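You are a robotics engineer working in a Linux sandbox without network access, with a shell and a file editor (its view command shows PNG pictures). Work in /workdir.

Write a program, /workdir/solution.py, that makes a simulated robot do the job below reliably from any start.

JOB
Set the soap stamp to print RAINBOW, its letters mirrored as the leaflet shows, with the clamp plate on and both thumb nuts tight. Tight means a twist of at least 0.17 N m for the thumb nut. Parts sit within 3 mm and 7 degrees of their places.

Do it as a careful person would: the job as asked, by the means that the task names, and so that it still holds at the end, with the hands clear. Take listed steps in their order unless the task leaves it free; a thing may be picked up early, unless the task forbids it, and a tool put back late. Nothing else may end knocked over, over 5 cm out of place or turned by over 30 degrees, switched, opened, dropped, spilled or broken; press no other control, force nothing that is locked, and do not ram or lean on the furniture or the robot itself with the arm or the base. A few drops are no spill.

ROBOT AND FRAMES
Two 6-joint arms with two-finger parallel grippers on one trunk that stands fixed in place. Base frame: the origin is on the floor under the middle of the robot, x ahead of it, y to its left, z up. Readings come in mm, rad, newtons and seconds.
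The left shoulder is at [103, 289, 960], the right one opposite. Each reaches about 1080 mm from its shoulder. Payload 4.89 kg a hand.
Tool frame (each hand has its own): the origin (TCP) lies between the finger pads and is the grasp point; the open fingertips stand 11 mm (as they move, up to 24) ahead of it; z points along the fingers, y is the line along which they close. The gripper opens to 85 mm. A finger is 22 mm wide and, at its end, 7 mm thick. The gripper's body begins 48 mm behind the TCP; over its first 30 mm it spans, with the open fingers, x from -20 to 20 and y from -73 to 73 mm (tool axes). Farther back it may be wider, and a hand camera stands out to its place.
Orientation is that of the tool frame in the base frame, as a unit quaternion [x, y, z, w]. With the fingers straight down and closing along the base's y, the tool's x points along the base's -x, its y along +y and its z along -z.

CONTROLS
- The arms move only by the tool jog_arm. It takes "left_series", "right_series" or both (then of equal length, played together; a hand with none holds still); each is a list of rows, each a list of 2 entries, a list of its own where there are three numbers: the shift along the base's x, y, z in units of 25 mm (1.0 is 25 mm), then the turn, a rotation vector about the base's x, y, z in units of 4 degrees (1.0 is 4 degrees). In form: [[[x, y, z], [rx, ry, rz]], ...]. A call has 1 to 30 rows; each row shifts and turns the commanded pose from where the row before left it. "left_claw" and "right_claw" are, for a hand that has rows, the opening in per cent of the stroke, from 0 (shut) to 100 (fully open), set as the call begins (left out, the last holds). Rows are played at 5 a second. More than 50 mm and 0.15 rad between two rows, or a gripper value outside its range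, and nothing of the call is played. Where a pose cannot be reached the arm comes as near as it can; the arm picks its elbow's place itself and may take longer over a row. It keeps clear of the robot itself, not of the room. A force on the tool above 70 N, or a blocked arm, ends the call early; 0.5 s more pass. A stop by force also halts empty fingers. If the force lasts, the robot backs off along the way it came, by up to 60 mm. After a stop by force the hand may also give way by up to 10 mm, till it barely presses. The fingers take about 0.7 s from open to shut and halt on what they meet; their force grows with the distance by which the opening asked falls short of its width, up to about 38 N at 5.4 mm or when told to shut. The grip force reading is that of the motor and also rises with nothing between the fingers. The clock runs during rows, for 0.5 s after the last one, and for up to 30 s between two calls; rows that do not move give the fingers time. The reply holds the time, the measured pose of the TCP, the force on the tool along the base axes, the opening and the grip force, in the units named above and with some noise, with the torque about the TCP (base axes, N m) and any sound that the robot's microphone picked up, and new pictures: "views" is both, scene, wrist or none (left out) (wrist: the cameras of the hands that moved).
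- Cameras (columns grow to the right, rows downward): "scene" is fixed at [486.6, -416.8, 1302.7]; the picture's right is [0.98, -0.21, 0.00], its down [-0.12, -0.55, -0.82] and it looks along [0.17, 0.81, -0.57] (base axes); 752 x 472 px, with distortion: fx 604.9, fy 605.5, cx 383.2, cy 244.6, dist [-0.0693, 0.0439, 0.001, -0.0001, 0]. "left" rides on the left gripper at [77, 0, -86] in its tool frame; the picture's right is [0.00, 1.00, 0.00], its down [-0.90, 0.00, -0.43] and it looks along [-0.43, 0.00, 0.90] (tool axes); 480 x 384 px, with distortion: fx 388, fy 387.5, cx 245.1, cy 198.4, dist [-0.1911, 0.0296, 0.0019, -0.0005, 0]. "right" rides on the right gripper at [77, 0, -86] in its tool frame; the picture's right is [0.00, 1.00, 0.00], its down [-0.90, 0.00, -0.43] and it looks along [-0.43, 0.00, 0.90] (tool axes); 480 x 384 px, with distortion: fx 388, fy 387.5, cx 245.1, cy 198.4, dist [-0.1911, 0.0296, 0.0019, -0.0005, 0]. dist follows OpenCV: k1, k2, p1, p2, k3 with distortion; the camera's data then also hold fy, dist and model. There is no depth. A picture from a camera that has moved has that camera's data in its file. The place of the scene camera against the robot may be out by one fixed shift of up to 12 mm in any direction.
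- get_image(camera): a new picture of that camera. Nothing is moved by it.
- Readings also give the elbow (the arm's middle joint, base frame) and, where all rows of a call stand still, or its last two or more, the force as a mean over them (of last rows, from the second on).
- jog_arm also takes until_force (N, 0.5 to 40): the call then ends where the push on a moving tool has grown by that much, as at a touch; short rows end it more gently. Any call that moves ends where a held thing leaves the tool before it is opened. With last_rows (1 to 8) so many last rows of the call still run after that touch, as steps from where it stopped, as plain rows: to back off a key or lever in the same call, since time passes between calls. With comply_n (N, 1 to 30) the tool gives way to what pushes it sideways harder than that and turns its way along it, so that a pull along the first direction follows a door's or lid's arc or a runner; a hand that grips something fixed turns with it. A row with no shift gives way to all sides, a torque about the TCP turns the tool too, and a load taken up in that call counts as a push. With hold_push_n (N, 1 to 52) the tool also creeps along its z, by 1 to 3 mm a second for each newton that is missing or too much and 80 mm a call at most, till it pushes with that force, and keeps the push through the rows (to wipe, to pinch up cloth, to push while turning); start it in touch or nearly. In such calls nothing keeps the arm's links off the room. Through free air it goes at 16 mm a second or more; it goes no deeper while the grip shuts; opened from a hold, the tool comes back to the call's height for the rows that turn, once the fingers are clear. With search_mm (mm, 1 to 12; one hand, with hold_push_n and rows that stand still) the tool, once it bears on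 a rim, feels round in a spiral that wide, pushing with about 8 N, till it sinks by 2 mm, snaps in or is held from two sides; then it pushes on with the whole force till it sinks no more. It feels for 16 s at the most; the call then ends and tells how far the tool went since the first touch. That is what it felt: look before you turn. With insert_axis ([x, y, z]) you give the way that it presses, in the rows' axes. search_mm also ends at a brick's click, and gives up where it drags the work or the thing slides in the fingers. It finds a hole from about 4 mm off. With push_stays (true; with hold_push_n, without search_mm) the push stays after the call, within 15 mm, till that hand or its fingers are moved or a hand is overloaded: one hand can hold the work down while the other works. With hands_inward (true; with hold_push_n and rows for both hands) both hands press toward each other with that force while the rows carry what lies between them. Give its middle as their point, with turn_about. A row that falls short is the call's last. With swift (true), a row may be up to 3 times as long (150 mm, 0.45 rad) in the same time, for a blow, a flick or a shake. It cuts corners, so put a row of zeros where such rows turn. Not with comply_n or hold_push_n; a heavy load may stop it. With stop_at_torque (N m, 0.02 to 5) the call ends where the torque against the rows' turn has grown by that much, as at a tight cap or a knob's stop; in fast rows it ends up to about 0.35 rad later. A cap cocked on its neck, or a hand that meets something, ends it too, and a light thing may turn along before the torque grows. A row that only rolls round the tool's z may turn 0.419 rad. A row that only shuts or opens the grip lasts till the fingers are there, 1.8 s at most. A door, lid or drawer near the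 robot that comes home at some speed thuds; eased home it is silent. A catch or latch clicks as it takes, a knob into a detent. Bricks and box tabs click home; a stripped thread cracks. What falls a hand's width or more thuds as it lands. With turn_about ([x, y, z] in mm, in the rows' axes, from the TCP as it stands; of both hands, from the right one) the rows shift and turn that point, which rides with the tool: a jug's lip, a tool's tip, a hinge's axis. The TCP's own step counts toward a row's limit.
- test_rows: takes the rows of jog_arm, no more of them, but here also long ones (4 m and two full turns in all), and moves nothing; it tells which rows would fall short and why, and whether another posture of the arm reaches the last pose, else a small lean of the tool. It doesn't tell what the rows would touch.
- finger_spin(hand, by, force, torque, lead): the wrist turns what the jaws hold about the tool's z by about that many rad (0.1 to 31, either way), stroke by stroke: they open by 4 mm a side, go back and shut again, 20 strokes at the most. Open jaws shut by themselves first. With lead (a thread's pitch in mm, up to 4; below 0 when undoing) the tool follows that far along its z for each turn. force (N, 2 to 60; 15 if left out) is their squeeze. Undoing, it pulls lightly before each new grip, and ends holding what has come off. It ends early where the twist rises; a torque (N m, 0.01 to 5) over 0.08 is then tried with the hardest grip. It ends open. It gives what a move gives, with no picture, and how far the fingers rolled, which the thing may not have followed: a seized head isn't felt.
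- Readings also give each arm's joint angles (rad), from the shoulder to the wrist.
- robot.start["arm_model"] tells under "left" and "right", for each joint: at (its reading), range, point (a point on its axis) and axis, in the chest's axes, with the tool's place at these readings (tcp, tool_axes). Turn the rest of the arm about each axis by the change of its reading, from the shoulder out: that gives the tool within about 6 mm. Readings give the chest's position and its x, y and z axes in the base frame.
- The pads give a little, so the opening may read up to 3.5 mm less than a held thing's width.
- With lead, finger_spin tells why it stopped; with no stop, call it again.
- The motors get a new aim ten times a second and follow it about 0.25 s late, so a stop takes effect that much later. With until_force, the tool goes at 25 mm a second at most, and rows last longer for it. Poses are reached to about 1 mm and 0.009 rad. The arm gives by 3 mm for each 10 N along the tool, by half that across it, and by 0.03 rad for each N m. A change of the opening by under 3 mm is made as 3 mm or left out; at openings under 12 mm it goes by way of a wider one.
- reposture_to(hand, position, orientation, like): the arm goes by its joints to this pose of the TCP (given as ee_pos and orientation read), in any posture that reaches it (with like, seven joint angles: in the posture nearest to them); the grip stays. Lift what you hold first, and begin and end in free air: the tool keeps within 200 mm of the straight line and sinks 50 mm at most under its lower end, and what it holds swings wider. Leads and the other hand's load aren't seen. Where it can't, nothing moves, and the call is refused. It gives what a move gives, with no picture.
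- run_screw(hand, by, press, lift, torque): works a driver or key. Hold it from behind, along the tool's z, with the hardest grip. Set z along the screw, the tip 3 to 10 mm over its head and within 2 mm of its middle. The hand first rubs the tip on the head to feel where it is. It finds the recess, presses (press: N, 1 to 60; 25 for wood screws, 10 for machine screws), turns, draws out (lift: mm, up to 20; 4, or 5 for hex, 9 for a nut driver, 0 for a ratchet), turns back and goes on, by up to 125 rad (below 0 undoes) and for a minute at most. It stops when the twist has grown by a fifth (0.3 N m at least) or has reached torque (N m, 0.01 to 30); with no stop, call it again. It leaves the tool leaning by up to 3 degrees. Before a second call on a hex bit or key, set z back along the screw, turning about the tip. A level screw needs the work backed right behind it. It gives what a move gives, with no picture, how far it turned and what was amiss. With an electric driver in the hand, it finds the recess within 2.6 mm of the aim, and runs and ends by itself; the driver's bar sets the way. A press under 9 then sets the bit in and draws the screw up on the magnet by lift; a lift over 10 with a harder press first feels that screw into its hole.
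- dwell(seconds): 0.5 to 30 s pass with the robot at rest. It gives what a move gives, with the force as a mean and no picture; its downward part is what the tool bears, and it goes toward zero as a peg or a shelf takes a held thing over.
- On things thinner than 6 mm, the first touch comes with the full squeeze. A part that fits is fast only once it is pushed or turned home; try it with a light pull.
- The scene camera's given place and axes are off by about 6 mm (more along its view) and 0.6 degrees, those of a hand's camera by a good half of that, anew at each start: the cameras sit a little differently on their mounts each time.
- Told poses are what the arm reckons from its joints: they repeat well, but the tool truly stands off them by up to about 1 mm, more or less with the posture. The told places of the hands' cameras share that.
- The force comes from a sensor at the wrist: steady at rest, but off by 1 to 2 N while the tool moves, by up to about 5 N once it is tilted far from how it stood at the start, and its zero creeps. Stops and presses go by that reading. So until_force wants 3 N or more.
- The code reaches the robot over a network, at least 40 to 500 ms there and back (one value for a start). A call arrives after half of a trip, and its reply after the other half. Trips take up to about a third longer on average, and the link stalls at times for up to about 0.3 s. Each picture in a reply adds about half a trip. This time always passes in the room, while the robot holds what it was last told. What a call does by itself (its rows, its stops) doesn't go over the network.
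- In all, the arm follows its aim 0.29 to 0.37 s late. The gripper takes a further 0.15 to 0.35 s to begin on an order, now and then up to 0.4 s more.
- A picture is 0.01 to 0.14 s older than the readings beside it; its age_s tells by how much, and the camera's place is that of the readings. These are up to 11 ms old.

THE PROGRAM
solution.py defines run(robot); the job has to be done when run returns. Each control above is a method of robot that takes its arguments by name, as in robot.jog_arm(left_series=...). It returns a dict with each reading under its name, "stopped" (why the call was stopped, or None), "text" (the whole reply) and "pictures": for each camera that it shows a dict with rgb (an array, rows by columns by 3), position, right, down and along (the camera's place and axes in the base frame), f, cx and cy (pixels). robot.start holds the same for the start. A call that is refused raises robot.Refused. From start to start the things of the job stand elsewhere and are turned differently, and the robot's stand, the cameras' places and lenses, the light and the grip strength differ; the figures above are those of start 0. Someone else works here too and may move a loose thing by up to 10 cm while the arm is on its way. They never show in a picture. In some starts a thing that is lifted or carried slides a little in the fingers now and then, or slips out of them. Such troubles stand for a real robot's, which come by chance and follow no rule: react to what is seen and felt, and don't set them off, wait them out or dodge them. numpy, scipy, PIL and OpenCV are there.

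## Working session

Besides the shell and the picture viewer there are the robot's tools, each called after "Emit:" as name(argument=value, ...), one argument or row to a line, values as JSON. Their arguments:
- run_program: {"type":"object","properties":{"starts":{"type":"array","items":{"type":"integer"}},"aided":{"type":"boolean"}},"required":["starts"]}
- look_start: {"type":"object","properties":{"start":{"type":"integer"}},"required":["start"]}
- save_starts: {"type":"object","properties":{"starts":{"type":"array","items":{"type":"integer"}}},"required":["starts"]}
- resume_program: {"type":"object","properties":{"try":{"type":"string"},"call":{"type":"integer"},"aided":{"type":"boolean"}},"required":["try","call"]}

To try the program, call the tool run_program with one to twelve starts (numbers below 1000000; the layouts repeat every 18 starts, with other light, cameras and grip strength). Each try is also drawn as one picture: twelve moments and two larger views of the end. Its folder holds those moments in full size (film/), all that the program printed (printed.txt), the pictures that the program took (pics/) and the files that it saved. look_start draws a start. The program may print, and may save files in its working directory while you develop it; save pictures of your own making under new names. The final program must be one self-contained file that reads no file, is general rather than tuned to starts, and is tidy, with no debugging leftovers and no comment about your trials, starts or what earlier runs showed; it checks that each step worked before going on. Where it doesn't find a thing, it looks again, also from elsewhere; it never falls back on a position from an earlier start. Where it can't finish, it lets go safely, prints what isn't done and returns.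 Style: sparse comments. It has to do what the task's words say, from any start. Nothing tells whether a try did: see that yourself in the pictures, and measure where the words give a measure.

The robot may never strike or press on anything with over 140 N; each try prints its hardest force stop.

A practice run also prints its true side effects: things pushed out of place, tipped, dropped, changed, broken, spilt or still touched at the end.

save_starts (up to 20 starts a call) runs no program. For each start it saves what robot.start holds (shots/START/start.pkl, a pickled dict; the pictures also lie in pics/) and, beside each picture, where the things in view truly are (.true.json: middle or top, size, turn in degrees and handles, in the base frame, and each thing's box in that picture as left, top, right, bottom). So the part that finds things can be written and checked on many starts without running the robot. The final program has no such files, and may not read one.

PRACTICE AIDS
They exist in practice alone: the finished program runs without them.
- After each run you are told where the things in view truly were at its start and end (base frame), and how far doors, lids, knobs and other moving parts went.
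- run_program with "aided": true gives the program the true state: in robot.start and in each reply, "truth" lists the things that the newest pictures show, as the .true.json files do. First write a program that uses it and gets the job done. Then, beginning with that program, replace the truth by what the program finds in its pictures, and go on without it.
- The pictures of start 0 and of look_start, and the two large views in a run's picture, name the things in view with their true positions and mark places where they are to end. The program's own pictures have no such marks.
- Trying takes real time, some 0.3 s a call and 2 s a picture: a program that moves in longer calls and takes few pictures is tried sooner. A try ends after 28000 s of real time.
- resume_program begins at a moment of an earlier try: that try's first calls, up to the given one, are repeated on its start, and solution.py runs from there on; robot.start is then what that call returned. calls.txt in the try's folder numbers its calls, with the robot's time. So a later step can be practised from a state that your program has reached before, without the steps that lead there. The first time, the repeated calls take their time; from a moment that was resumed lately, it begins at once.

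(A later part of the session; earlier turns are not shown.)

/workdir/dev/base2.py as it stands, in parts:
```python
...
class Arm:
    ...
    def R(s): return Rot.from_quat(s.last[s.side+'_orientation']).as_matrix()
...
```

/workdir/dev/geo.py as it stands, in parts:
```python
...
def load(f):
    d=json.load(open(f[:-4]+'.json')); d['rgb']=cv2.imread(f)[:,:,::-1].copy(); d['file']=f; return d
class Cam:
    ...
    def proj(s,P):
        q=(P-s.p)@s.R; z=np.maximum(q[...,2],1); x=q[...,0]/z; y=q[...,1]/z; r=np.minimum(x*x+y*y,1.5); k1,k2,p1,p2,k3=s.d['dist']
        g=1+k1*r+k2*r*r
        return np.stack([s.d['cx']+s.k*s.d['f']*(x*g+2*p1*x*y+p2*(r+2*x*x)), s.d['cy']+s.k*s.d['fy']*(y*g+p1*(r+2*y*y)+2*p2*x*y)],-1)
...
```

```bash
cd /workdir; cat dev/m1.py; cat dev/k1.py; cat dev/e5.py; cat dev/e6.py; cat dev/e7.py
```

```text
import sys; sys.path.insert(0,'dev')
from geo import *
files=sorted(glob.glob('runs/003_start0/pics/*left.png'))[8:]+sorted(glob.glob('runs/004_start0/pics/*left.png'))[1:30]
cams=[Cam(load(f)) for f in files]
objs=dict(H=(619,178,-82),C=(735,136,-95),W=(531,442,104),O=(729,290,-32),B=(719,341,-55),N=(798,347,70),I=(591,434,-86),A=(660,324,57),R=(536,153,180),P=(543,396,-87),E=(536,208,-88))
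wid=dict(W=21,O=17,B=14,N=15,I=10,A=16,R=14,P=13,E=12)
par={f'c{i}':0. for i in range(7)}
for k,v in objs.items(): par.update({k+'x':v[0],k+'y':v[1],k+'a':v[2]})
for k,v in wid.items(): par[k+'w']=v
par.update(z0=740,bh=33.5,bd=19,fd=24,fh=7,hl=212,hw=48,hh=16,pl=109,pw=25,px=0,py=0,pd=7,cl=208,cw=40,cz=22,wl=109,ww=20,wx=0,wy=0,sx1=-89,sx2=89,sh=37,sr=2.5,hx1=-89,hx2=89,hr=3.7)
import os
if os.path.exists('dev/par.pkl'): par.update(pickle.load(open('dev/par.pkl','rb')))
def circ(x,y,z,r,n=12):
    a=np.linspace(0,2*np.pi,n+1); r=r/np.cos(np.pi/n); c=np.c_[x+r*np.cos(a),y+r*np.sin(a),z+0*a]; return [(c[i],c[i+1]) for i in range(n)]
def shape(k,p,C):
    if k=='H':
        S=rect(p['hl']/2,p['hw']/2,p['hh'])+rect(p['pl']/2,p['pw']/2,p['hh'],p['px'],p['py'])
        for sx in(p['sx1'],p['sx2']):
            d=np.array([C[1],-(C[0]-sx)]); d=d/np.linalg.norm(d)*p['sr']
            for sg in(1,-1): S.append(((sx+sg*d[0],sg*d[1],p['hh']+2),(sx+sg*d[0],sg*d[1],p['sh']-2)))
        return S,[((-p['hl']/2,-p['hw']/2,0),(p['hl']/2,p['hw']/2,p['hh']))]
    if k=='C':
        S=rect(p['cl']/2,p['cw']/2,p['cz'])+rect(p['wl']/2,p['ww']/2,p['cz'],p['wx'],p['wy'])+circ(p['hx1'],0,p['cz'],p['hr'])+circ(p['hx2'],0,p['cz'],p['hr'])
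        return S,[((-p['cl']/2,-p['cw']/2,14),(p['cl']/2,p['cw']/2,p['cz']))]
    w=p[k+'w']/2; b=p['bd']/2; f=p['fd']/2; S=rect(w,b,p['bh'])+rect(w,f,0)
    for sy in(1,-1):
        S.append(((-w,sy*f,p['fh']),(w,sy*f,p['fh'])))
        S.append(((-w,sy*b,p['fh']),(w,sy*b,p['fh'])))
        for sx in(1,-1): S+= [((sx*w,sy*b,p['fh']),(sx*w,sy*b,p['bh'])),((sx*w,sy*f,0),(sx*w,sy*f,p['fh']))]
    return S,[((-w,-b,0),(w,b,p['bh'])),((-w,-f,0),(w,f,p['fh'])),((-w+1,-b+2,0),(w-1,b-2,36))]
def pose(k,p): return np.array([p[k+'x'],p[k+'y'],p['z0']]),rz(p[k+'a'])
def setc(p):
    for c in cams: c.set(np.array([p[f'c{i}'] for i in range(7)]))
def finger(uv): 
    u,v=uv[:,0],uv[:,1]; return (v>250)&((u<122)|(u>362))|(u<8)|(u>472)|(v<8)|(v>376)
def measure(p,rng):
    setc(p); M=[]
    for ci,c in enumerate(cams):
        for k in objs:
            o,R=pose(k,p); Cl=(c.p-o)@R
            if np.linalg.norm(Cl)>330: continue
            S,_=shape(k,p,Cl); S=np.array(S,float); L=np.linalg.norm(S[:,1]-S[:,0],axis=1)
            idx=[];tt=[]
            for i,l in enumerate(L):
                n=max(1,int((l-2)/2.5)); t=(np.arange(n)+.5)/n; t=(t*(l-2)+1)/l if l>3 else t
                idx+= [i]*n; tt+=list(t)
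            idx=np.array(idx);tt=np.array(tt)[:,None]
            P=(S[idx,0]*(1-tt)+S[idx,1]*tt)@R.T+o; T=((S[idx,1]-S[idx,0])/L[idx,None])@R.T
            vis=np.ones(len(P),bool)
            for k2 in objs:
                o2,R2=pose(k2,p); C2=(c.p-o2)@R2
                for lo,hi in shape(k2,p,C2)[1]:
                    m=.15 if k2==k else -1.5
                    vis&=~hit((P-o2)@R2,C2,np.array(lo)+m,np.array(hi)-m)
            uv=c.proj(P); t=c.proj(P+T*.5)-uv; tl=np.linalg.norm(t,axis=1); t/=tl[:,None]+1e-9; n=np.c_[-t[:,1],t[:,0]]
            q=(P-c.p)@c.R
            vis&=~finger(uv)&(tl>.25)&(np.hypot(q[:,0],q[:,1])<.9*q[:,2])
            if vis.sum()<3: continue
            uv,t,n,idx,tt=uv[vis],t[vis],n[vis],idx[vis],tt[vis]
            s=np.arange(-rng-1,rng+1.01,.5)
            g=c.samp(uv[:,None,None]+n[:,None,None]*s[None,:,None,None]+t[:,None,None]*np.array([-1.5,-.5,.5,1.5])[None,None,:,None]).mean(2)
            G=np.linalg.norm(g[:,3:]-g[:,:-3],axis=-1); sm=(s[3:]+s[:-3])/2
            j=np.argmax(G[:,1:-1]*np.exp(-.5*(sm[1:-1]/rng)**2),1)+1; a=np.arange(len(j)); y0,y1,y2=G[a,j-1],G[a,j],G[a,j+1]
            ok=(y1>=y0)&(y1>=y2)&(y1>12); off=sm[j]+.5*.5*(y0-y2)/(y0-2*y1+y2-1e-9)
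            M.append((ci,k,idx[ok],tt[ok],(uv+n*off[:,None])[ok],n[ok]))
    return M
def res(p,M):
    setc(p); out=[]
    for ci,k,idx,tt,uv,n in M:
        o,R=pose(k,p); c=cams[ci]; S=np.array(shape(k,p,(c.p-o)@R)[0],float)
        P=(S[idx,0]*(1-tt)+S[idx,1]*tt)@R.T+o
        sh=np.array([p.get(f'v{ci}{a}',0) for a in 'xyz'])
        out.append(((c.proj(P+sh)-uv)*n).sum(1))
    return out
def solve(p,M,keys,sc):
    from scipy.sparse import lil_matrix
    for it in range(3):
        r0=res(p,M); J=[]
        for k in keys:
            q=dict(p); q[k]=q.get(k,0)+.01
            if k[0]=='v': sel=[i for i,m in enumerate(M) if m[0]==int(k[1:-1])]
            elif k[0].isupper(): sel=[i for i,m in enumerate(M) if m[1]==k[0]]
            else: sel=list(range(len(M)))
            r1=dict(zip(sel,res(q,[M[i] for i in sel])))
            J.append(np.concatenate([(r1[i]-r0[i])/.01 if i in r1 else 0*r0[i] for i in range(len(M))]))
        J=np.array(J).T; r=np.concatenate(r0); d=np.zeros(len(keys))
        pr=np.array([30. if k[0]=='v' else 0 for k in keys]); x0=np.array([p.get(k,0) for k in keys])
        for _ in range(8):
            w=1/(1+((r+J@d)/sc)**2); d=-np.linalg.solve(J.T@(J*w[:,None])+np.diag(pr+.05),J.T@(w*r)+pr*x0)
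        for k,x in zip(keys,d): p[k]=p.get(k,0)+x
        if abs(d).max()<.3: break
    print('med',np.median(abs(r+J@d)),len(r))
def draw(p,ids,out):
    setc(p); ims=[]
    for ci in ids:
        c=cams[ci]; im=cv2.resize(c.d['rgb'][:,:,::-1],None,fx=2,fy=2,interpolation=cv2.INTER_CUBIC); im=cv2.convertScaleAbs(im,alpha=1.4)
        for k in objs:
            o,R=pose(k,p); S=np.array(shape(k,p,(c.p-o)@R)[0],float); sh=np.array([p.get(f'v{ci}{a}',0) for a in 'xyz'])
            for a,b in S:
                P=np.linspace(a,b,max(2,int(np.linalg.norm(a-b)/1.5)))@R.T+o+sh; q=(P-c.p)@c.R
                for (u,v),qq in zip(c.proj(P),q):
                    if 0<u<479 and 0<v<383 and np.hypot(qq[0],qq[1])<qq[2]: im[int(round(v*2+.5)),int(round(u*2+.5))]=(0,0,255)
        ims.append(im)
    cv2.imwrite(out,np.vstack([np.hstack(ims[i:i+2]) for i in range(0,len(ims),2)]))
if __name__=='__main__':
    stage=sys.argv[1]
    if stage=='a':
        for rng,keys in [(10,[f'c{i}' for i in range(6)]),(6,[f'c{i}' for i in range(6)]),(5,[k for k in par if k not in('c6','pd','sh')]),(3,[k for k in par if k not in('c6','pd','sh')]),(2.5,[k for k in par if k not in('c6','pd','sh')])]:
            M=measure(par,rng); solve(par,M,keys,rng/5)
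    if stage=='b':
        for rng in (2.5,2):
            M=measure(par,rng); solve(par,M,[k for k in par if k not in('pd','sh') and k[0]!='v']+[f'v{i}{a}' for i in range(len(cams)) for a in 'xyz'],.35)
    pickle.dump(par,open('dev/par.pkl','wb'))
    print({k:round(float(v),2) for k,v in par.items() if k[0]!='v'})
    print([[round(float(par.get(f'v{i}{a}',0)),2) for a in 'xyz'] for i in range(len(cams))])
    draw(par,[2,4,12,16],'view/a.png')
import sys; sys.path.insert(0,'dev')
from geo import *
st=pickle.load(open('shots/0/start.pkl','rb'))
def fk(side,q):
    m=st['arm_model'][side]; R=np.eye(3); t=np.array([0,0,960.]); pts=[]
    for a,p,ax,qq in zip(m['at'],m['point'],m['axis'],q):
        p=np.array(p); pts.append(R@p+t)
        Rj=Rot.from_rotvec(np.array(ax)*(qq-a)).as_matrix()
        t=t+R@(p-Rj@p); R=R@Rj
    return np.array(pts),R@m['tcp']+t,R@np.array(m['tool_axes']).T
for q in([-0.714, 0.063, 0.0, 2.59, 2.894, 0.918, -1.196],[-0.436, 0.171, 0.0, 2.203, 2.337, 1.431, 1.368],[-0.337, 0.175, 0.0, 2.192, 2.365, 1.573, -0.337]):
    p,t,R=fk('left',q); print(np.round(p).tolist(),np.round(t,1))
# ortho map of table from start views
def ortho(d,z,ext,res):
    c=Cam(d); X,Y=np.meshgrid(np.arange(ext[1],ext[0],-res),np.arange(ext[3],ext[2],-res),indexing='ij')
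    P=np.stack([X,Y,0*X+z],-1); uv=c.proj(P).astype(np.float32); q=(P-c.p)@c.R
    uv[np.hypot(q[...,0],q[...,1])>1.1*q[...,2]]=-9
    im=cv2.remap(d['rgb'][:,:,::-1].copy(),uv[...,0],uv[...,1],cv2.INTER_LINEAR); im=cv2.convertScaleAbs(im,alpha=1.4)
    for x in range(ext[0],ext[1],50):
        for y in range(ext[2],ext[3],50):
            cv2.circle(im,(int((ext[3]-y)/res),int((ext[1]-x)/res)),2 if x%100==0 and y%100==0 else 1,(0,0,255),-1)
    return im
e=(300,1400,-300,900)
a=[ortho(pickle.load(open(f'shots/{s}/start.pkl','rb'))['pictures'][c],z,e,2) for s,c,z in[(0,'left',740),(1,'scene',740),(17,'scene',740),(0,'left',0),(1,'scene',0),(17,'left',0)]]
cv2.imwrite('view/a.png',np.vstack([np.hstack(a[:3]),np.hstack(a[3:])]))
OB=dict(W=(531.66,441.52,103.53),O=(729.26,289.93,-31.72),B=(718.9,340.29,-53.67),N=(798.22,346.37,70.26),I=(590.89,434.07,-87.18),A=(659.72,324.1,57.1),R=(536.25,152.61,179.49))
WID=dict(W=21,O=16.9,B=13.4,N=15,I=9.4,A=16.1,R=14.3)
H=np.array([619.15,178.41,740.0]); HA=-81.97; RH=rz(HA)
def wrap(a): return (a+180)%360-180
def run(robot):
    L = Arm(robot, 'left'); Rr = Arm(robot, 'right')
    Rr.go([330,-250,1100])
    x=-54.5
    for k in 'WOBNIAR':
        ox,oy,a=OB[k]; w=WID[k]; o=np.array([ox,oy,740.0]); Rb=rz(a)
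        off=max(0,11+1.5-w/2)
        flip=0 if abs(wrap(a))<=90 else 180
        ya=wrap(a+flip); g=o+Rb@[off,0,14+23.8]
        L.travel(g+[0,0,50],ya,claw=34)
        L.go(g+[0,0,28],rz(ya)@DOWN); L.go(g,rz(ya)@DOWN,step=10)
        L.jog([Z],claw=0); L.jog([Z]*3)
        loc=L.R.T@(o-L.p); loc[1]=0
        def sh(t): print(k,t,'foot',RH.T@(L.p+L.R@loc-H)-[x+w/2,0,0],'F',RH.T@L.F,'STOP' if L.last['stopped'] else '')
        L.by([0,0,55],step=15)
        yp=wrap(HA+flip); Rp=rz(yp)@DOWN
        T=H+RH@[x+w/2,0,0]; gap=3 if k!='R' else 1.2
        L.travel(T+RH@[gap,0,55]-Rp@loc,yp,views='wrist')
        L.go(T+RH@[gap,0,25]-Rp@loc,Rp,step=3,until_force=5); sh('low')
        if L.last['stopped']: return
        L.fine(T+RH@[gap,0,22],Rp,loc,axis=RH[:,1],tol=.15)
        L.jog([Z]*6,hold_push_n=3); sh('push'); L.extra()
        for dy in (1,-2,3,-4):
            if (L.p+L.R@loc-H)[2]<16: break
            L.jog([row(RH@[0,dy*.7,0])]+[Z]*4,hold_push_n=3); sh('wiggle')
        L.by([0,0,0],hold=3); sh('rest')
        L.by([0,0,2],hold=3); sh('up')
        if k=='W':
            for dy in (1,1,-1,-1,-1,-1,1,1):
                L.by([dy,0,0],hold=3); sh('side')
        for j in range(6 if k!='R' else 0):
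            L.by([0,1,0],hold=3); sh('slide')
            if (RH.T@L.F)[0]>1.2: break
        L.jog([Z]*3,claw=28); sh('open')
        L.by([0,0,60],step=15,views='wrist')
        x+=w
HA=-81.97; RH=rz(HA); H=np.array([619.15,178.41,740.0])+RH@[-.2,-.15,0]
def run(robot):
    L = Arm(robot, 'left')
    o=np.array([735.64,136.17,754.]); a=-95.17
    g=o+[0,0,1.5+22]
    L.travel(g+[0,0,60],a,claw=56,views='wrist')
    L.go(g+[0,0,15],rz(a)@DOWN); L.fine(g+[0,0,10],rz(a)@DOWN,np.zeros(3),tol=.6,tilt=False); L.by([0,0,-10],step=5)
    L.jog([Z],claw=0); L.jog([Z]*3,views='wrist'); L.show('grip')
    loc=L.R.T@(o-L.p); loc[1]=0
    def sh(t): print(t,'pt',RH.T@(L.p+L.R@loc-H),'rot',rv(L.R@(RH@DOWN).T),'F',RH.T@L.F,'T',RH.T@L.last['left_torque'],'STOP' if L.last['stopped'] else '')
    L.by([0,0,60],step=15,hold=3,views='wrist'); sh('lift')
    Rp=RH@DOWN
    L.travel(H+[0,0,62]-Rp@loc,HA,views='wrist')
    L.go(H+[0,0,52]-Rp@loc,Rp,step=3,until_force=5); sh('low')
    L.fine(H+[0,0,50],Rp,loc,tol=.3,tilt=False)
    L.by([0,0,0],hold=3,views='wrist'); sh('over')
    L.by([0,0,-30],step=1.5,until_force=5,views='wrist'); sh('down'); L.extra()
    for dy in (1,-2,3,-4):
        if (L.p+L.R@loc-H)[2]<22: break
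        L.by(RH@[0,dy*.7,0]); L.by([0,0,-30],step=1.5,until_force=5,views='wrist'); sh('down')
    L.by([0,0,-3],step=1,until_force=5); sh('down')
    L.jog([Z]*3,claw=56); sh('open'); L.extra()
    L.by([0,0,70],step=15,views='wrist')
    o=np.array([511.2,290.6,740.]); g=o+[0,0,4+23.4]
    L.travel(g+[0,0,50],0,claw=40,views='wrist')
    L.go(g+[0,0,15],DOWN); L.go(g,DOWN,step=5)
    L.jog([Z],claw=0); L.jog([Z]*3,views='wrist'); L.show('grip')
    loc=L.R.T@(o-L.p); loc[1]=0
    L.by([0,0,70],step=15,hold=3,views='wrist')
    S=H+RH@[-88,0,0]
    L.travel(S+[0,0,55]-DOWN@loc,0,views='wrist')
    L.go(S+[0,0,42]-DOWN@loc,DOWN,step=3,until_force=5); sh('low')
    L.fine(S+[0,0,40],DOWN,loc,tol=.3)
    L.by([0,0,-12],step=1,until_force=5,views='wrist'); sh('down'); L.extra()
    for k in range(4):
        L.last=robot.finger_spin(hand='left',by=25,force=15,torque=.22,lead=1.0); sh('spin'); L.show(); L.extra()
        if k==0: robot.get_image(camera='left')
        if 'twist' in L.last['text'] or 'tight' in L.last['text']: break
    L.by([0,0,60],step=15,views='wrist')
def run(robot):
    L = Arm(robot, 'left')
    L.travel(np.array([605.6,265.7,830]),0,claw=38)
    L.go([605.6,265.9,795.],DOWN,step=5)
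    L.jog([Z],claw=0); L.jog([Z]*3); L.show('grip')
    for k in range(26):
        r=L.by([0,0,0],[0,0,-2],hold=3,views='wrist' if k%8==0 else 'none'); print(round(L.yaw(),1), r['left_torque'], L.F, [x for x in r['text'].split('\n') if 'sound' in x or 'crack' in x])
        if abs(r['left_torque'][2])>.6: break
    L.jog([Z]*3,claw=38)
    L.by([0,0,60],step=15,views='wrist')
```

```bash
cd /workdir; cat tools_montage.py; ls runs/003_start0/pics | head -60; python3 tools_montage.py view/a.png 4 0.8 $(for s in 0 1 3 6 9 11 14 17; do ls shots/$s/pics/*left.png; done); python3 tools_montage.py view/b.png 3 0.8 $(for s in 0 3 6 9 11 14; do ls shots/$s/pics/*scene.png; done)
```

```text
import sys
from PIL import Image
def montage(files,out,cols,scale=1.0):
    ims=[Image.open(f).convert('RGB') for f in files]
    w=int(max(i.width for i in ims)*scale);h=int(max(i.height for i in ims)*scale)
    rows=(len(ims)+cols-1)//cols
    M=Image.new('RGB',(w*cols,h*rows))
    for k,i in enumerate(ims):
        M.paste(i.resize((int(i.width*scale),int(i.height*scale)),Image.LANCZOS),((k%cols)*w,(k//cols)*h))
    M.save(out)
if __name__=='__main__':
    montage(sys.argv[4:],sys.argv[1],int(sys.argv[2]),float(sys.argv[3]))
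000_left.json
000_left.png
000_right.json
000_right.png
000_scene.json
000_scene.png
002_left.json
002_left.png
004_left.json
004_left.png
005_left.json
005_left.png
006_left.json
006_left.png
008_left.json
008_left.png
009_left.json
009_left.png
010_left.json
010_left.png
012_left.json
012_left.png
013_left.json
013_left.png
015_left.json
015_left.png
016_left.json
016_left.png
017_left.json
017_left.png
019_left.json
019_left.png
020_left.json
020_left.png
021_left.json
021_left.png
023_left.json
023_left.png
024_left.json
024_left.png
```

View /workdir/view/a.png

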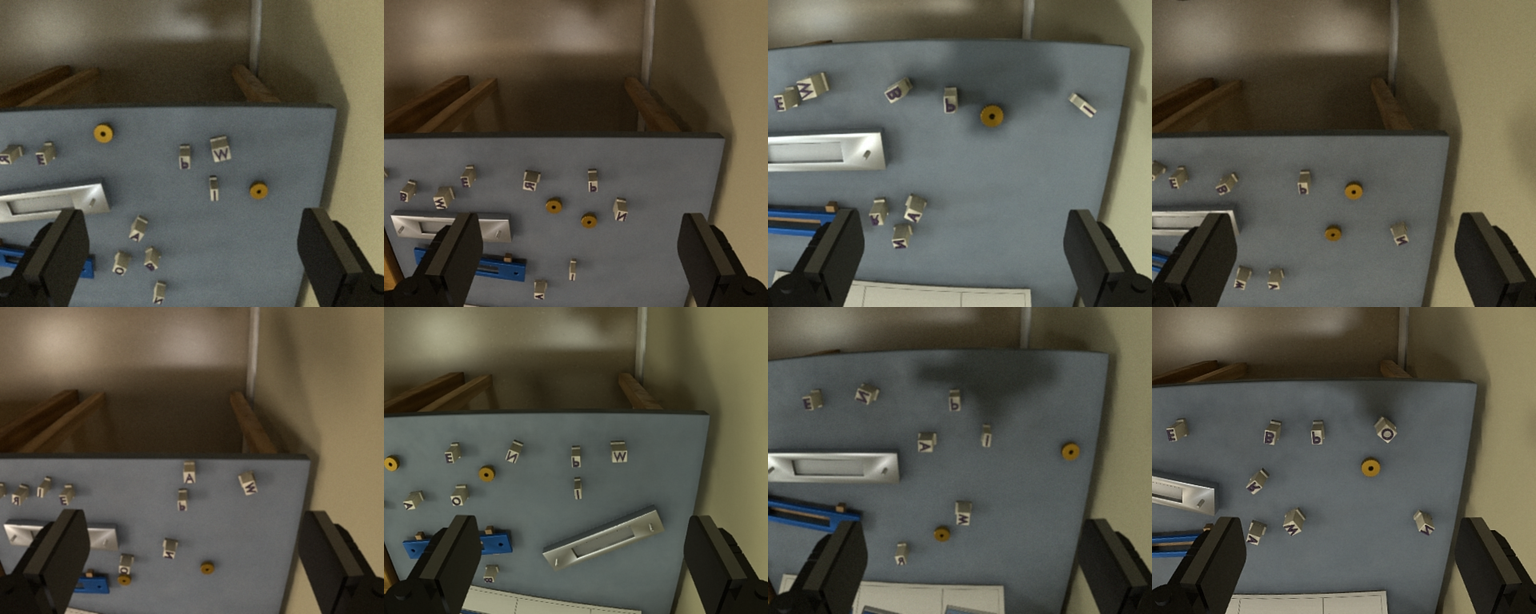

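View /workdir/view/b.png

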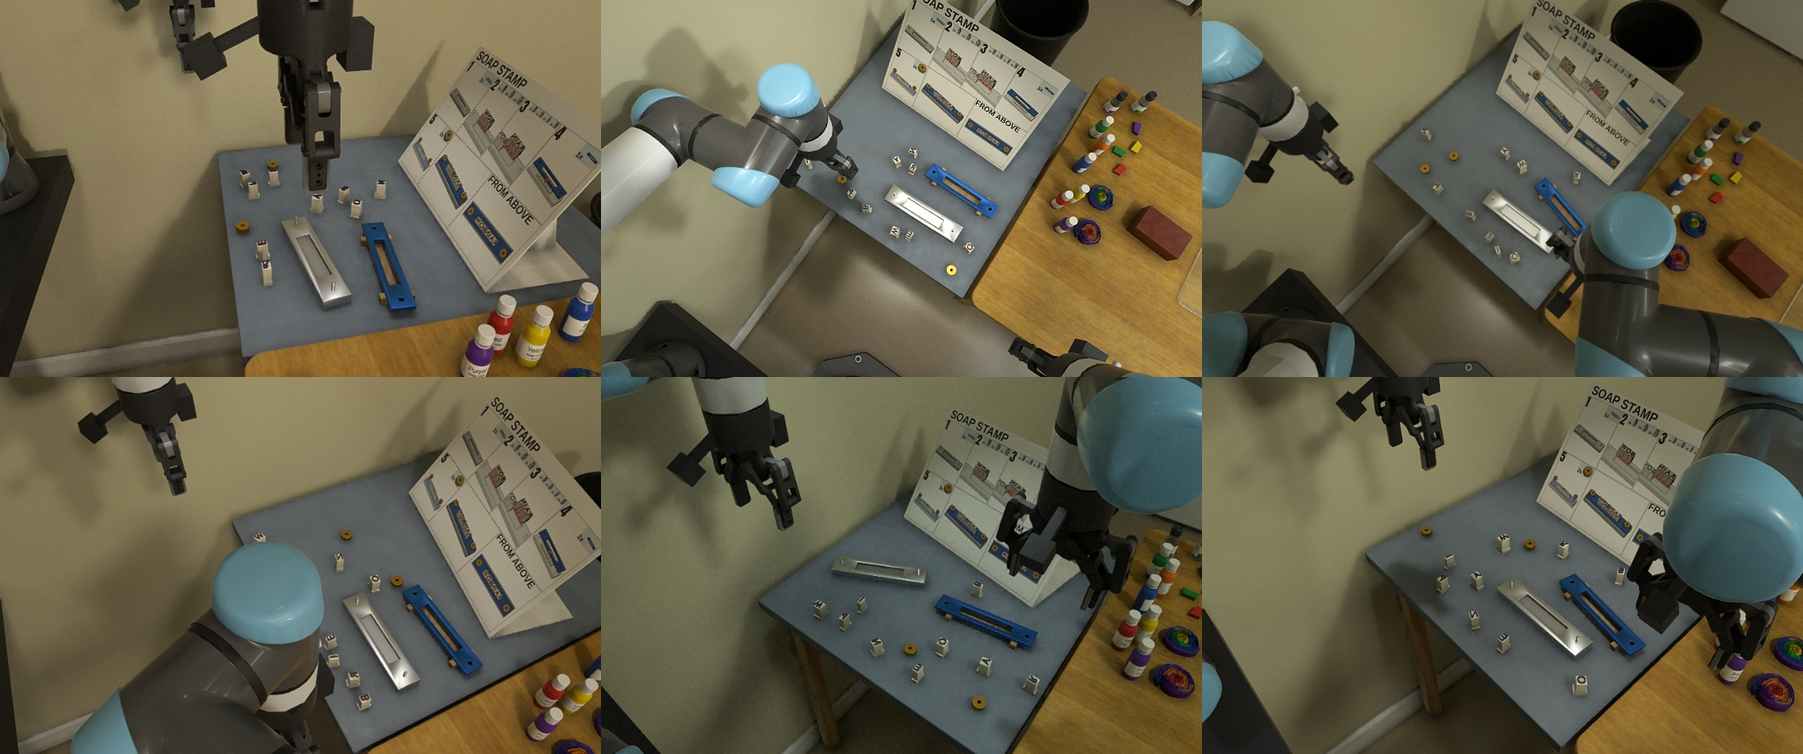

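```bash
cd /workdir; ls shots/0 shots/0/pics; python3 - <<'E'
import json,glob,pickle
d=json.load(open(glob.glob('shots/0/pics/*scene.true.json')[0]))
print(json.dumps(d)[:2500])
st=pickle.load(open('shots/0/start.pkl','rb'))
print(st.keys())
print(st['arm_model'])
print({k:v for k,v in st['pictures']['left'].items() if k!='rgb'})
for s in range(18):
    st=pickle.load(open(f'shots/{s}/start.pkl','rb'))
    print(s,st['left_ee_pos'],st['left_orientation'],st['right_ee_pos'],st['left_joint angles'],st['chest position'],st['arm_model']['left']['point'][0])
E
```

```text
shots/0:
pics
start.pkl

shots/0/pics:
000_left.json
000_left.png
000_left.true.json
000_right.json
000_right.png
000_right.true.json
000_scene.json
000_scene.png
000_scene.true.json
{"time_s": 0.0, "things": [{"name": "stamp holder", "centre": [619.0, 178.0, 758.0], "size": [212.0, 48.0, 37.0], "yaw": -82.0, "tilt": 0, "foot_top_z": [740.0, 777.0], "box": [352, 270, 440, 387]}, {"name": "w letter block", "centre": [531.0, 442.0, 758.0], "size": [21.0, 24.0, 36.0], "yaw": 104.0, "tilt": 0, "foot_top_z": [740.0, 776.0], "box": [299, 212, 314, 238]}, {"name": "o letter block", "centre": [729.0, 290.0, 758.0], "size": [17.0, 24.0, 36.0], "yaw": -32.0, "tilt": 0, "foot_top_z": [740.0, 776.0], "box": [438, 250, 453, 277]}, {"name": "b letter block", "centre": [719.0, 341.0, 758.0], "size": [14.0, 24.0, 36.0], "yaw": -55.0, "tilt": 0, "foot_top_z": [740.0, 776.0], "box": [422, 233, 438, 258]}, {"name": "n letter block", "centre": [798.0, 347.0, 758.0], "size": [15.0, 24.0, 36.0], "yaw": 70.0, "tilt": 0, "foot_top_z": [740.0, 776.0], "box": [468, 225, 483, 249]}, {"name": "i letter block", "centre": [591.0, 434.0, 758.0], "size": [10.0, 24.0, 36.0], "yaw": -86.0, "tilt": 0, "foot_top_z": [740.0, 776.0], "box": [335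, 212, 350, 234]}, {"name": "a letter block", "centre": [660.0, 324.0, 758.0], "size": [16.0, 24.0, 36.0], "yaw": 57.0, "tilt": 0, "foot_top_z": [740.0, 776.0], "box": [387, 243, 405, 269]}, {"name": "r letter block", "centre": [536.0, 153.0, 758.0], "size": [14.0, 24.0, 36.0], "yaw": 180.0, "tilt": 0, "foot_top_z": [740.0, 776.0], "box": [327, 326, 341, 358]}, {"name": "clamp plate", "centre": [735.0, 136.0, 758.0], "size": [208.0, 40.0, 8.0], "yaw": -95.0, "tilt": 0, "foot_top_z": [754.0, 762.0], "box": [452, 278, 522, 390]}, {"name": "thumb nut", "centre": [511.0, 291.0, 747.0], "size": [25.0, 25.0, 14.0], "yaw": -178.0, "tilt": 0, "foot_top_z": [740.0, 754.0], "box": [295, 277, 312, 293]}, {"name": "thumb nut", "centre": [599.0, 498.0, 747.0], "size": [25.0, 25.0, 14.0], "yaw": 111.0, "tilt": 0, "foot_top_z": [740.0, 754.0], "box": [334, 202, 348, 213]}, {"name": "p letter block", "centre": [543.0, 396.0, 758.0], "size": [13.0, 24.0, 36.0], "yaw": -87.0, "tilt": 0, "foot_top_z": [740.0, 776.0], "box": [310, 227, 325, 251]}, {"name": "lid", "centre": [767.0, -100.0, 845.0], "size": [21.0, 21.0, 16.0], "yaw": -20.0, "tilt": 0, "foot_top_z": [837.0, 853.0], "box": [594, 405, 620, 433]}, {"name": "lid", "centre": [818.0, -62.0, 845.0], "size": [21.0, 21.0, 16.0], "yaw": -40.0, "tilt": 0, "foot_top_z": [837.0, 853.0], "box": [621, 369, 646, 394]}, {"name": "e letter block", "centre": [536.0, 208.0, 758.0], "size": [12.0, 24.0, 36.0],
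dict_keys(['stopped', 'text', 'time_s', 'left_ee_pos', 'left_orientation', 'left_contact_force', 'left_torque', 'left_grip_width', 'left_gripper_force', 'left_joint angles', 'left_elbow', 'right_ee_pos', 'right_orientation', 'right_contact_force', 'right_torque', 'right_grip_width', 'right_gripper_force', 'right_joint angles', 'right_elbow', 'chest position', 'chest axes', 'pictures', 'arm_model'])
{'left': {'at': [-0.31887, -0.27646, 0.0, 2.07834, 1.80135, 1.57062, -0.31922], 'range': [[-2.96706, 2.96706], [-1.65806, 1.95477], [0.0, 0.0], [0.03491, 2.86234], [-1.15192, 4.76475], [-2.96706, 2.96706], [-3.05433, 3.05433]], 'point': [[60.0, 420.0, 0.0], [103.3, 289.0, 0.0], [103.3, 289.0, 0.0], [-48.0, 377.0, 408.9], [314.4, 496.6, 319.1], [354.2, 376.0, 319.1], [449.1, 407.3, 219.1]], 'axis': [[0.0, 0.0, -1.0], [-0.3135, 0.9496, 0.0], [0.0, 0.0, 0.0], [-0.3135, 0.9496, 0.0], [0.3135, -0.9496, 0.0], [0.9496, 0.3135, -0.0005], [0.0004, 0.0003, 1.0]], 'slides': [False, False, False, False, False, False, False], 'tcp': [449.1, 407.3, 77.0], 'tool_axes': [[-1.0, 0.0003, 0.0004], [0.0003, 1.0, -0.0003], [-0.0004, -0.0003, -1.0]]}, 'right': {'at': [0.43651, 0.29409, 0.0, 1.38509, 1.68058, 1.56975, 0.43686], 'range': [[-2.96706, 2.96706], [-1.65806, 1.95477], [0.0, 0.0], [0.03491, 2.86234], [-1.15192, 4.76475], [-2.96706, 2.96706], [-3.05433, 3.05433]], 'point': [[60.0, -420.0, 0.0], [1.7, -294.9, 0.0], [1.7, -294.9, 0.0], [168.7, -361.6, 406.8], [521.8, -196.8, 364.4], [468.1, -81.7, 364.4], [558.8, -39.3, 264.5]], 'axis': [[0.0, 0.0, 1.0], [-0.4228, 0.9062, 0.0], [0.0, 0.0, 0.0], [-0.4228, 0.9062, 0.0], [0.4228, -0.9062, 0.0], [-0.9062, -0.4228, -0.0014], [0.0009, 0.0015, -1.0]], 'slides': [False, False, False, False, False, False, False], 'tcp': [559.0, -39.1, 122.5], 'tool_axes':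 [[-1.0, 0.0004, -0.0009], [0.0004, 1.0, 0.0015], [0.0009, 0.0015, -1.0]]}}
{'position': array([ 372.5,  407.5, 1123.7]), 'right': array([ 1.9e-03,  1.0e+00, -3.0e-04]), 'down': array([ 0.9026, -0.0015,  0.4303]), 'along': array([ 0.4303, -0.0011, -0.9026]), 'f': 388.0, 'cx': 245.1, 'cy': 198.4, 'fy': 387.5, 'dist': array([-0.1911,  0.0296,  0.0019, -0.0005,  0.    ]), 'model': 'radial', 'age_s': 0.097}
0 [449.0, 407.4, 1037.0] [0.0, 1.0, 0.0, 0.0] [559.1, -39.1, 1082.6] [-0.319, -0.276, 0.0, 2.079, 1.801, 1.571, -0.319] [0.0, 0.0, 960.0] [60.0, 420.0, 0.0]
1 [496.0, 326.9, 1067.2] [0.0, 1.0, 0.0, 0.0] [551.1, -100.4, 983.6] [-0.094, -0.143, 0.0, 1.895, 1.754, 1.571, -0.094] [-0.0, -0.1, 959.8] [60.0, 420.0, 0.0]
2 [479.4, 434.0, 980.8] [-0.001, 1.0, 0.0, 0.0] [560.8, -19.7, 1064.4] [-0.358, -0.145, 0.0, 2.129, 1.983, 1.571, -0.358] [0.1, 0.1, 959.9] [60.0, 420.0, 0.0]
3 [636.7, 360.0, 992.3] [0.0, 1.0, 0.0, 0.0] [536.3, -163.3, 1085.9] [-0.129, 0.232, 0.0, 1.703, 1.936, 1.571, -0.129] [0.1, -0.1, 960.0] [60.0, 420.0, 0.0]
4 [418.4, 373.4, 1084.1] [0.0, 1.0, 0.0, -0.001] [558.5, -45.8, 1086.9] [-0.251, -0.374, 0.0, 2.019, 1.644, 1.571, -0.25] [-0.1, -0.2, 960.0] [60.0, 420.0, 0.0]
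5 [482.1, 454.5, 1021.7] [0.0, 1.0, 0.0, 0.0] [597.4, -66.1, 989.6] [-0.403, -0.173, 0.0, 2.04, 1.868, 1.571, -0.403] [0.0, 0.1, 960.1] [60.0, 420.0, 0.0]
6 [404.3, 504.9, 1054.4] [0.0, 1.0, 0.0, 0.0] [558.7, 49.4, 1021.8] [-0.628, -0.384, 0.0, 2.101, 1.717, 1.571, -0.628] [-0.1, 0.1, 959.9] [60.0, 420.0, 0.0]
7 [485.7, 550.0, 986.4] [0.0, 1.0, 0.0, 0.0] [471.1, 56.2, 1010.2] [-0.602, -0.084, 0.0, 2.061, 1.977, 1.571, -0.602] [0.1, -0.0, 959.8] [60.0, 420.0, 0.0]
8 [431.7, 357.6, 1078.3] [0.002, 1.0, -0.001, 0.001] [553.5, -88.2, 1005.0] [-0.199, -0.33, 0.0, 2.007, 1.679, 1.569, -0.201] [-0.0, -0.1, 959.8] [60.0, 420.0, 0.0]
9 [556.9, 366.5, 1088.2] [0.0, 1.0, 0.0, 0.0] [559.0, -40.2, 1014.8] [-0.164, -0.016, 0.0, 1.728, 1.71, 1.571, -0.164] [-0.1, 0.0, 960.0] [60.0, 420.0, 0.0]
10 [447.6, 466.6, 1013.2] [0.0, 1.0, 0.0, 0.0] [554.5, -81.2, 1090.5] [-0.471, -0.257, 0.0, 2.128, 1.871, 1.571, -0.471] [0.1, -0.2, 960.1] [60.0, 420.0, 0.0]
11 [434.6, 353.6, 1089.9] [0.001, 1.0, 0.0, 0.0] [560.2, -15.1, 1075.3] [-0.183, -0.323, 0.0, 1.972, 1.651, 1.571, -0.185] [-0.0, -0.1, 960.0] [60.0, 420.0, 0.0]
12 [405.5, 387.2, 1033.7] [0.0, 1.0, 0.0, 0.0] [560.7, -11.4, 989.6] [-0.302, -0.398, 0.0, 2.164, 1.766, 1.571, -0.302] [-0.0, -0.1, 959.9] [60.0, 420.0, 0.0]
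13 [460.7, 426.2, 1006.8] [0.0, 1.0, 0.0, -0.001] [594.9, -90.0, 1017.9] [-0.356, -0.222, 0.0, 2.119, 1.895, 1.573, -0.354] [0.0, -0.1, 959.9] [60.0, 420.0, 0.0]
14 [526.6, 361.7, 1060.4] [0.0, 1.0, 0.0, 0.0] [548.6, -115.0, 1046.8] [-0.166, -0.077, 0.0, 1.855, 1.778, 1.571, -0.166] [-0.1, 0.1, 960.0] [60.0, 420.0, 0.0]
15 [451.7, 331.8, 1027.9] [0.001, 1.0, 0.0, 0.001] [557.8, -54.4, 1026.7] [-0.119, -0.239, 0.0, 2.075, 1.838, 1.571, -0.12] [-0.0, -0.1, 960.1] [60.0, 420.0, 0.0]
16 [436.2, 352.2, 1079.3] [0.0, 1.0, 0.0, 0.001] [610.6, -21.8, 985.5] [-0.18, -0.316, 0.0, 1.997, 1.681, 1.571, -0.18] [-0.0, 0.1, 960.0] [60.0, 420.0, 0.0]
17 [442.6, 535.4, 1039.4] [0.003, 1.0, 0.001, 0.0] [467.3, 81.6, 993.4] [-0.635, -0.251, 0.0, 2.054, 1.803, 1.573, -0.641] [-0.2, -0.2, 960.2] [60.0, 420.0, 0.0]
```

```bash
cd /workdir; cat > dev/truth.py <<'E'
import json,glob,pickle,numpy as np
def things(s):
    out={}
    for f in sorted(glob.glob(f'/workdir/shots/{s}/pics/*.true.json')):
        for t in json.load(open(f))['things']:
            out[(t['name'],tuple(t['centre']))]=t
    return list(out.values())
if __name__=='__main__':
    for s in range(18):
        T=things(s)
        print(s,' | '.join(f"{t['name'][:7] if 'letter' not in t['name'] else t['name'][0].upper()} {t['centre'][0]:.0f},{t['centre'][1]:.0f},{t.get('yaw',0):.0f}" for t in T if any(k in t['name'] for k in('letter','holder','plate','nut','leaf'))))
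    print(set(t['name'] for s in range(18) for t in things(s)))
    print([t for t in things(0) if any(k in t['name'] for k in('leaf','rest','table','stand'))])
E
python3 dev/truth.py
```

```text
0 stamp h 619,178,-82 | W 531,442,104 | O 729,290,-32 | B 719,341,-55 | N 798,347,70 | I 591,434,-86 | A 660,324,57 | R 536,153,180 | clamp p 735,136,-95 | thumb n 511,291,-178 | thumb n 599,498,111 | P 543,396,-87 | E 536,208,-88
1 stamp h 738,106,-90 | W 674,110,6 | O 641,-4,28 | B 665,49,-106 | N 696,391,-102 | I 827,314,-97 | A 880,252,176 | R 642,254,169 | clamp p 822,125,-98 | thumb n 693,286,120 | thumb n 723,342,70 | P 643,346,-87 | E 636,158,-88
2 stamp h 719,216,-88 | W 764,359,16 | O 765,484,-3 | B 681,71,24 | N 640,299,-104 | I 912,109,89 | A 717,376,30 | R 638,350,-60 | clamp p 813,197,-86 | thumb n 923,152,114 | thumb n 643,151,-96 | P 643,396,-87 | E 636,208,-88
3 stamp h 704,161,-89 | W 623,194,-169 | O 694,16,163 | B 631,289,-152 | N 827,276,-172 | I 647,492,145 | A 782,298,152 | R 789,251,-83 | clamp p 811,111,-91 | thumb n 662,391,-32 | thumb n 623,22,16 | P 643,346,-87 | E 636,158,-88 | plate r 811,111,-91 | leaflet 1033,250,-93
4 stamp h 722,144,-81 | W 829,284,144 | O 621,289,174 | B 709,-3,32 | N 854,207,159 | I 742,362,-171 | A 837,381,15 | R 661,299,-110 | clamp p 831,55,-95 | thumb n 633,225,-76 | thumb n 629,431,-48 | E 636,158,-88 | P 643,346,-87
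5 stamp h 776,241,-82 | W 690,378,92 | O 689,109,13 | B 863,401,78 | N 852,324,-83 | I 771,408,43 | A 905,357,139 | R 678,68,94 | clamp p 866,194,-95 | thumb n 842,537,157 | thumb n 778,474,25 | P 693,446,-87 | E 686,258,-88
6 stamp h 619,230,-87 | W 734,323,160 | O 539,178,-115 | B 545,332,-157 | N 633,586,25 | I 525,220,148 | A 733,382,5 | R 806,196,121 | clamp p 712,158,-101 | thumb n 561,515,165 | thumb n 639,484,-40 | P 543,446,-87 | plate r 712,158,-101
7 stamp h 735,230,-86 | W 888,268,0 | O 624,377,-65 | B 597,83,139 | N 860,443,-66 | I 670,207,53 | A 782,485,-116 | R 893,176,36 | clamp p 822,243,-90 | thumb n 790,435,-131 | thumb n 698,377,154 | P 643,446,-87 | E 636,258,-88
8 stamp h 715,135,-91 | W 832,363,98 | O 676,431,130 | B 644,200,32 | N 801,309,-43 | I 642,63,157 | A 657,297,-12 | R 812,-3,175 | clamp p 853,135,-66 | thumb n 612,106,-99 | thumb n 854,281,-21 | E 636,158,-88 | P 643,346,-87
9 stamp h 825,125,-90 | W 711,448,20 | O 881,240,-9 | B 736,27,86 | N 842,322,166 | I 723,120,-107 | A 694,357,93 | R 739,72,74 | clamp p 945,93,-88 | thumb n 897,389,-175 | thumb n 931,230,-106 | E 736,158,-88 | P 743,346,-87
10 stamp h 724,168,-89 | W 618,309,-116 | O 624,71,-102 | B 711,342,-149 | N 754,542,6 | I 628,111,-165 | A 651,450,-81 | R 633,152,180 | clamp p 806,155,-88 | thumb n 747,389,104 | thumb n 696,26,-111 | P 643,396,-87 | E 636,208,-88
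11 stamp h 703,391,116 | W 535,409,93 | O 611,156,-86 | B 783,183,-176 | N 535,254,-114 | I 597,349,-84 | A 622,69,10 | R 640,-17,179 | clamp p 720,126,-82 | thumb n 556,40,-4 | thumb n 575,205,90 | P 543,346,-87 | E 536,158,-88
12 stamp h 732,123,-90 | W 882,12,-128 | O 728,372,-162 | B 664,5,-46 | N 685,354,-65 | I 639,381,169 | A 717,273,44 | R 636,217,174 | clamp p 812,112,-87 | thumb n 838,273,122 | thumb n 781,447,112 | E 636,158,-88 | P 643,346,-87 | plate r 812,112,-87
13 stamp h 768,206,-80 | W 944,268,127 | O 936,122,-111 | B 667,47,-124 | N 663,310,-63 | I 699,89,-162 | A 670,503,-106 | R 792,51,-87 | clamp p 866,148,-93 | thumb n 882,337,24 | thumb n 779,351,-160 | P 693,396,-87 | E 686,208,-88
14 stamp h 636,159,-91 | W 712,355,176 | O 574,9,48 | B 822,124,122 | N 531,233,156 | I 591,386,-97 | A 598,307,-1 | R 793,254,99 | clamp p 720,90,-100 | thumb n 616,506,148 | thumb n 758,320,-107 | P 543,346,-87
15 stamp h 606,126,-87 | W 717,306,-81 | O 608,366,118 | B 510,19,102 | N 567,300,148 | I 818,127,70 | A 661,395,-68 | R 514,105,-107 | clamp p 695,122,-87 | thumb n 764,316,-129 | thumb n 652,-16,-128 | P 543,346,-87 | E 536,158,-88
16 stamp h 623,154,-95 | W 558,311,-3 | O 553,220,160 | B 805,228,145 | N 808,140,46 | I 763,355,-117 | A 530,424,17 | R 542,42,-155 | clamp p 718,119,-86 | thumb n 688,330,133 | thumb n 632,488,124 | plate r 718,119,-86 | E 536,158,-88
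17 stamp h 575,238,-102 | W 628,455,-150 | O 488,581,141 | B 493,439,-103 | N 630,645,149 | I 753,266,-146 | A 649,395,-22 | R 562,410,-141 | clamp p 684,249,-83 | thumb n 487,198,-125 | thumb n 544,564,116 | P 493,496,-87 | E 486,308,-88
{'leaflet', 'i letter block', 'purple dye bottle', 'red dye bottle', 'thumb nut', 'n letter block', 'lid', 'o letter block', 'r letter block', 'a letter block', 'clamp plate', 'p letter block', 'e letter block', 'b letter block', 'stamp holder', 'w letter block', 'plate rest'}
[]
```

```bash
cd /workdir; cat > dev/h1.py <<'E'
import sys; sys.path.insert(0,'dev')
from geo import *
def boxes(w):
    tip=24-57.15*(1-np.sqrt(1-(w/114.3-.087)**2)); h=w/2
    B=[((-11,h,tip-26),(11,h+8,tip)),((-11,h,tip-40),(11,h+13,tip-26)),((-14,h+2,tip-62),(14,h+32,tip-38))]
    B+=[((lo[0],-hi[1],lo[2]),(hi[0],-lo[1],hi[2])) for lo,hi in B]
    B+=[((-20,-h/2-52,-95),(20,h/2+52,tip-58)),((-40,-44,-200),(40,44,-80)),((55,-18,-110),(100,18,-65)),((-66,-22,-140),(-30,22,-88))]
    return B
ims=[]
for s,side in[(0,'right'),(9,'left'),(11,'left'),(11,'right'),(14,'left'),(14,'right'),(3,'left'),(6,'left')]:
    st=pickle.load(open(f'shots/{s}/start.pkl','rb')); d=st['pictures']['scene']; c=Cam(d)
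    p=np.array(st[side+'_ee_pos']); R=Rot.from_quat(st[side+'_orientation']).as_matrix()
    im=cv2.convertScaleAbs(cv2.resize(d['rgb'][:,:,::-1],None,fx=2,fy=2,interpolation=cv2.INTER_CUBIC),alpha=1.8)
    for lo,hi in boxes(85):
        V=np.array([[(lo,hi)[(i>>k)&1][k] for k in range(3)] for i in range(8)],float)
        uv=(c.proj(V@R.T+p)*2+.5).round().astype(int)
        for i in range(8):
            for k in range(3):
                if not (i>>k)&1: cv2.line(im,tuple(map(int,uv[i])),tuple(map(int,uv[i|1<<k])),(0,0,255),1)
    u,v=(c.proj(p+R@[15,0,-60])*2).astype(int)
    im=cv2.copyMakeBorder(im,300,300,300,300,0)
    ims.append(im[v+50:v+550,u+60:u+540])
cv2.imwrite('view/a.png',np.vstack([np.hstack(ims[:4]),np.hstack(ims[4:])]))
print({k:round(float(v),2) for k,v in pickle.load(open('dev/par.pkl','rb')).items() if k[0]!='v'})
E
python3 dev/h1.py
```

```text
{'c0': 0.78, 'c1': 1.09, 'c2': 0.05, 'c3': 0.32, 'c4': 0.37, 'c5': 0.28, 'c6': 0.16, 'Hx': 619.15, 'Hy': 178.41, 'Ha': -81.97, 'Cx': 735.64, 'Cy': 136.17, 'Ca': -95.17, 'Wx': 531.66, 'Wy': 441.52, 'Wa': 103.53, 'Ox': 729.26, 'Oy': 289.93, 'Oa': -31.72, 'Bx': 718.9, 'By': 340.29, 'Ba': -53.67, 'Nx': 798.22, 'Ny': 346.37, 'Na': 70.26, 'Ix': 590.89, 'Iy': 434.07, 'Ia': -87.18, 'Ax': 659.72, 'Ay': 324.1, 'Aa': 57.1, 'Rx': 536.25, 'Ry': 152.61, 'Ra': 179.49, 'Px': 543.16, 'Py': 395.95, 'Pa': -87.48, 'Ex': 536.57, 'Ey': 207.93, 'Ea': -88.0, 'Ww': 20.95, 'Ow': 16.85, 'Bw': 13.16, 'Nw': 15.02, 'Iw': 9.13, 'Aw': 16.06, 'Rw': 14.27, 'Pw': 12.04, 'Ew': 11.58, 'z0': 740.73, 'bh': 33.34, 'bd': 17.8, 'fd': 24.12, 'fh': 7.5, 'hl': 211.86, 'hw': 47.19, 'hh': 19.19, 'pl': 108.89, 'pw': 25.71, 'px': 0.03, 'py': -0.19, 'pd': 7.0, 'cl': 208.44, 'cw': 39.43, 'cz': 20.59, 'wl': 110.84, 'ww': 19.46, 'wx': 0.09, 'wy': 0.03, 'sx1':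 -88.02, 'sx2': 88.01, 'sh': 37.0, 'sr': 2.91, 'hx1': -87.88, 'hx2': 89.43, 'hr': 3.56}
```

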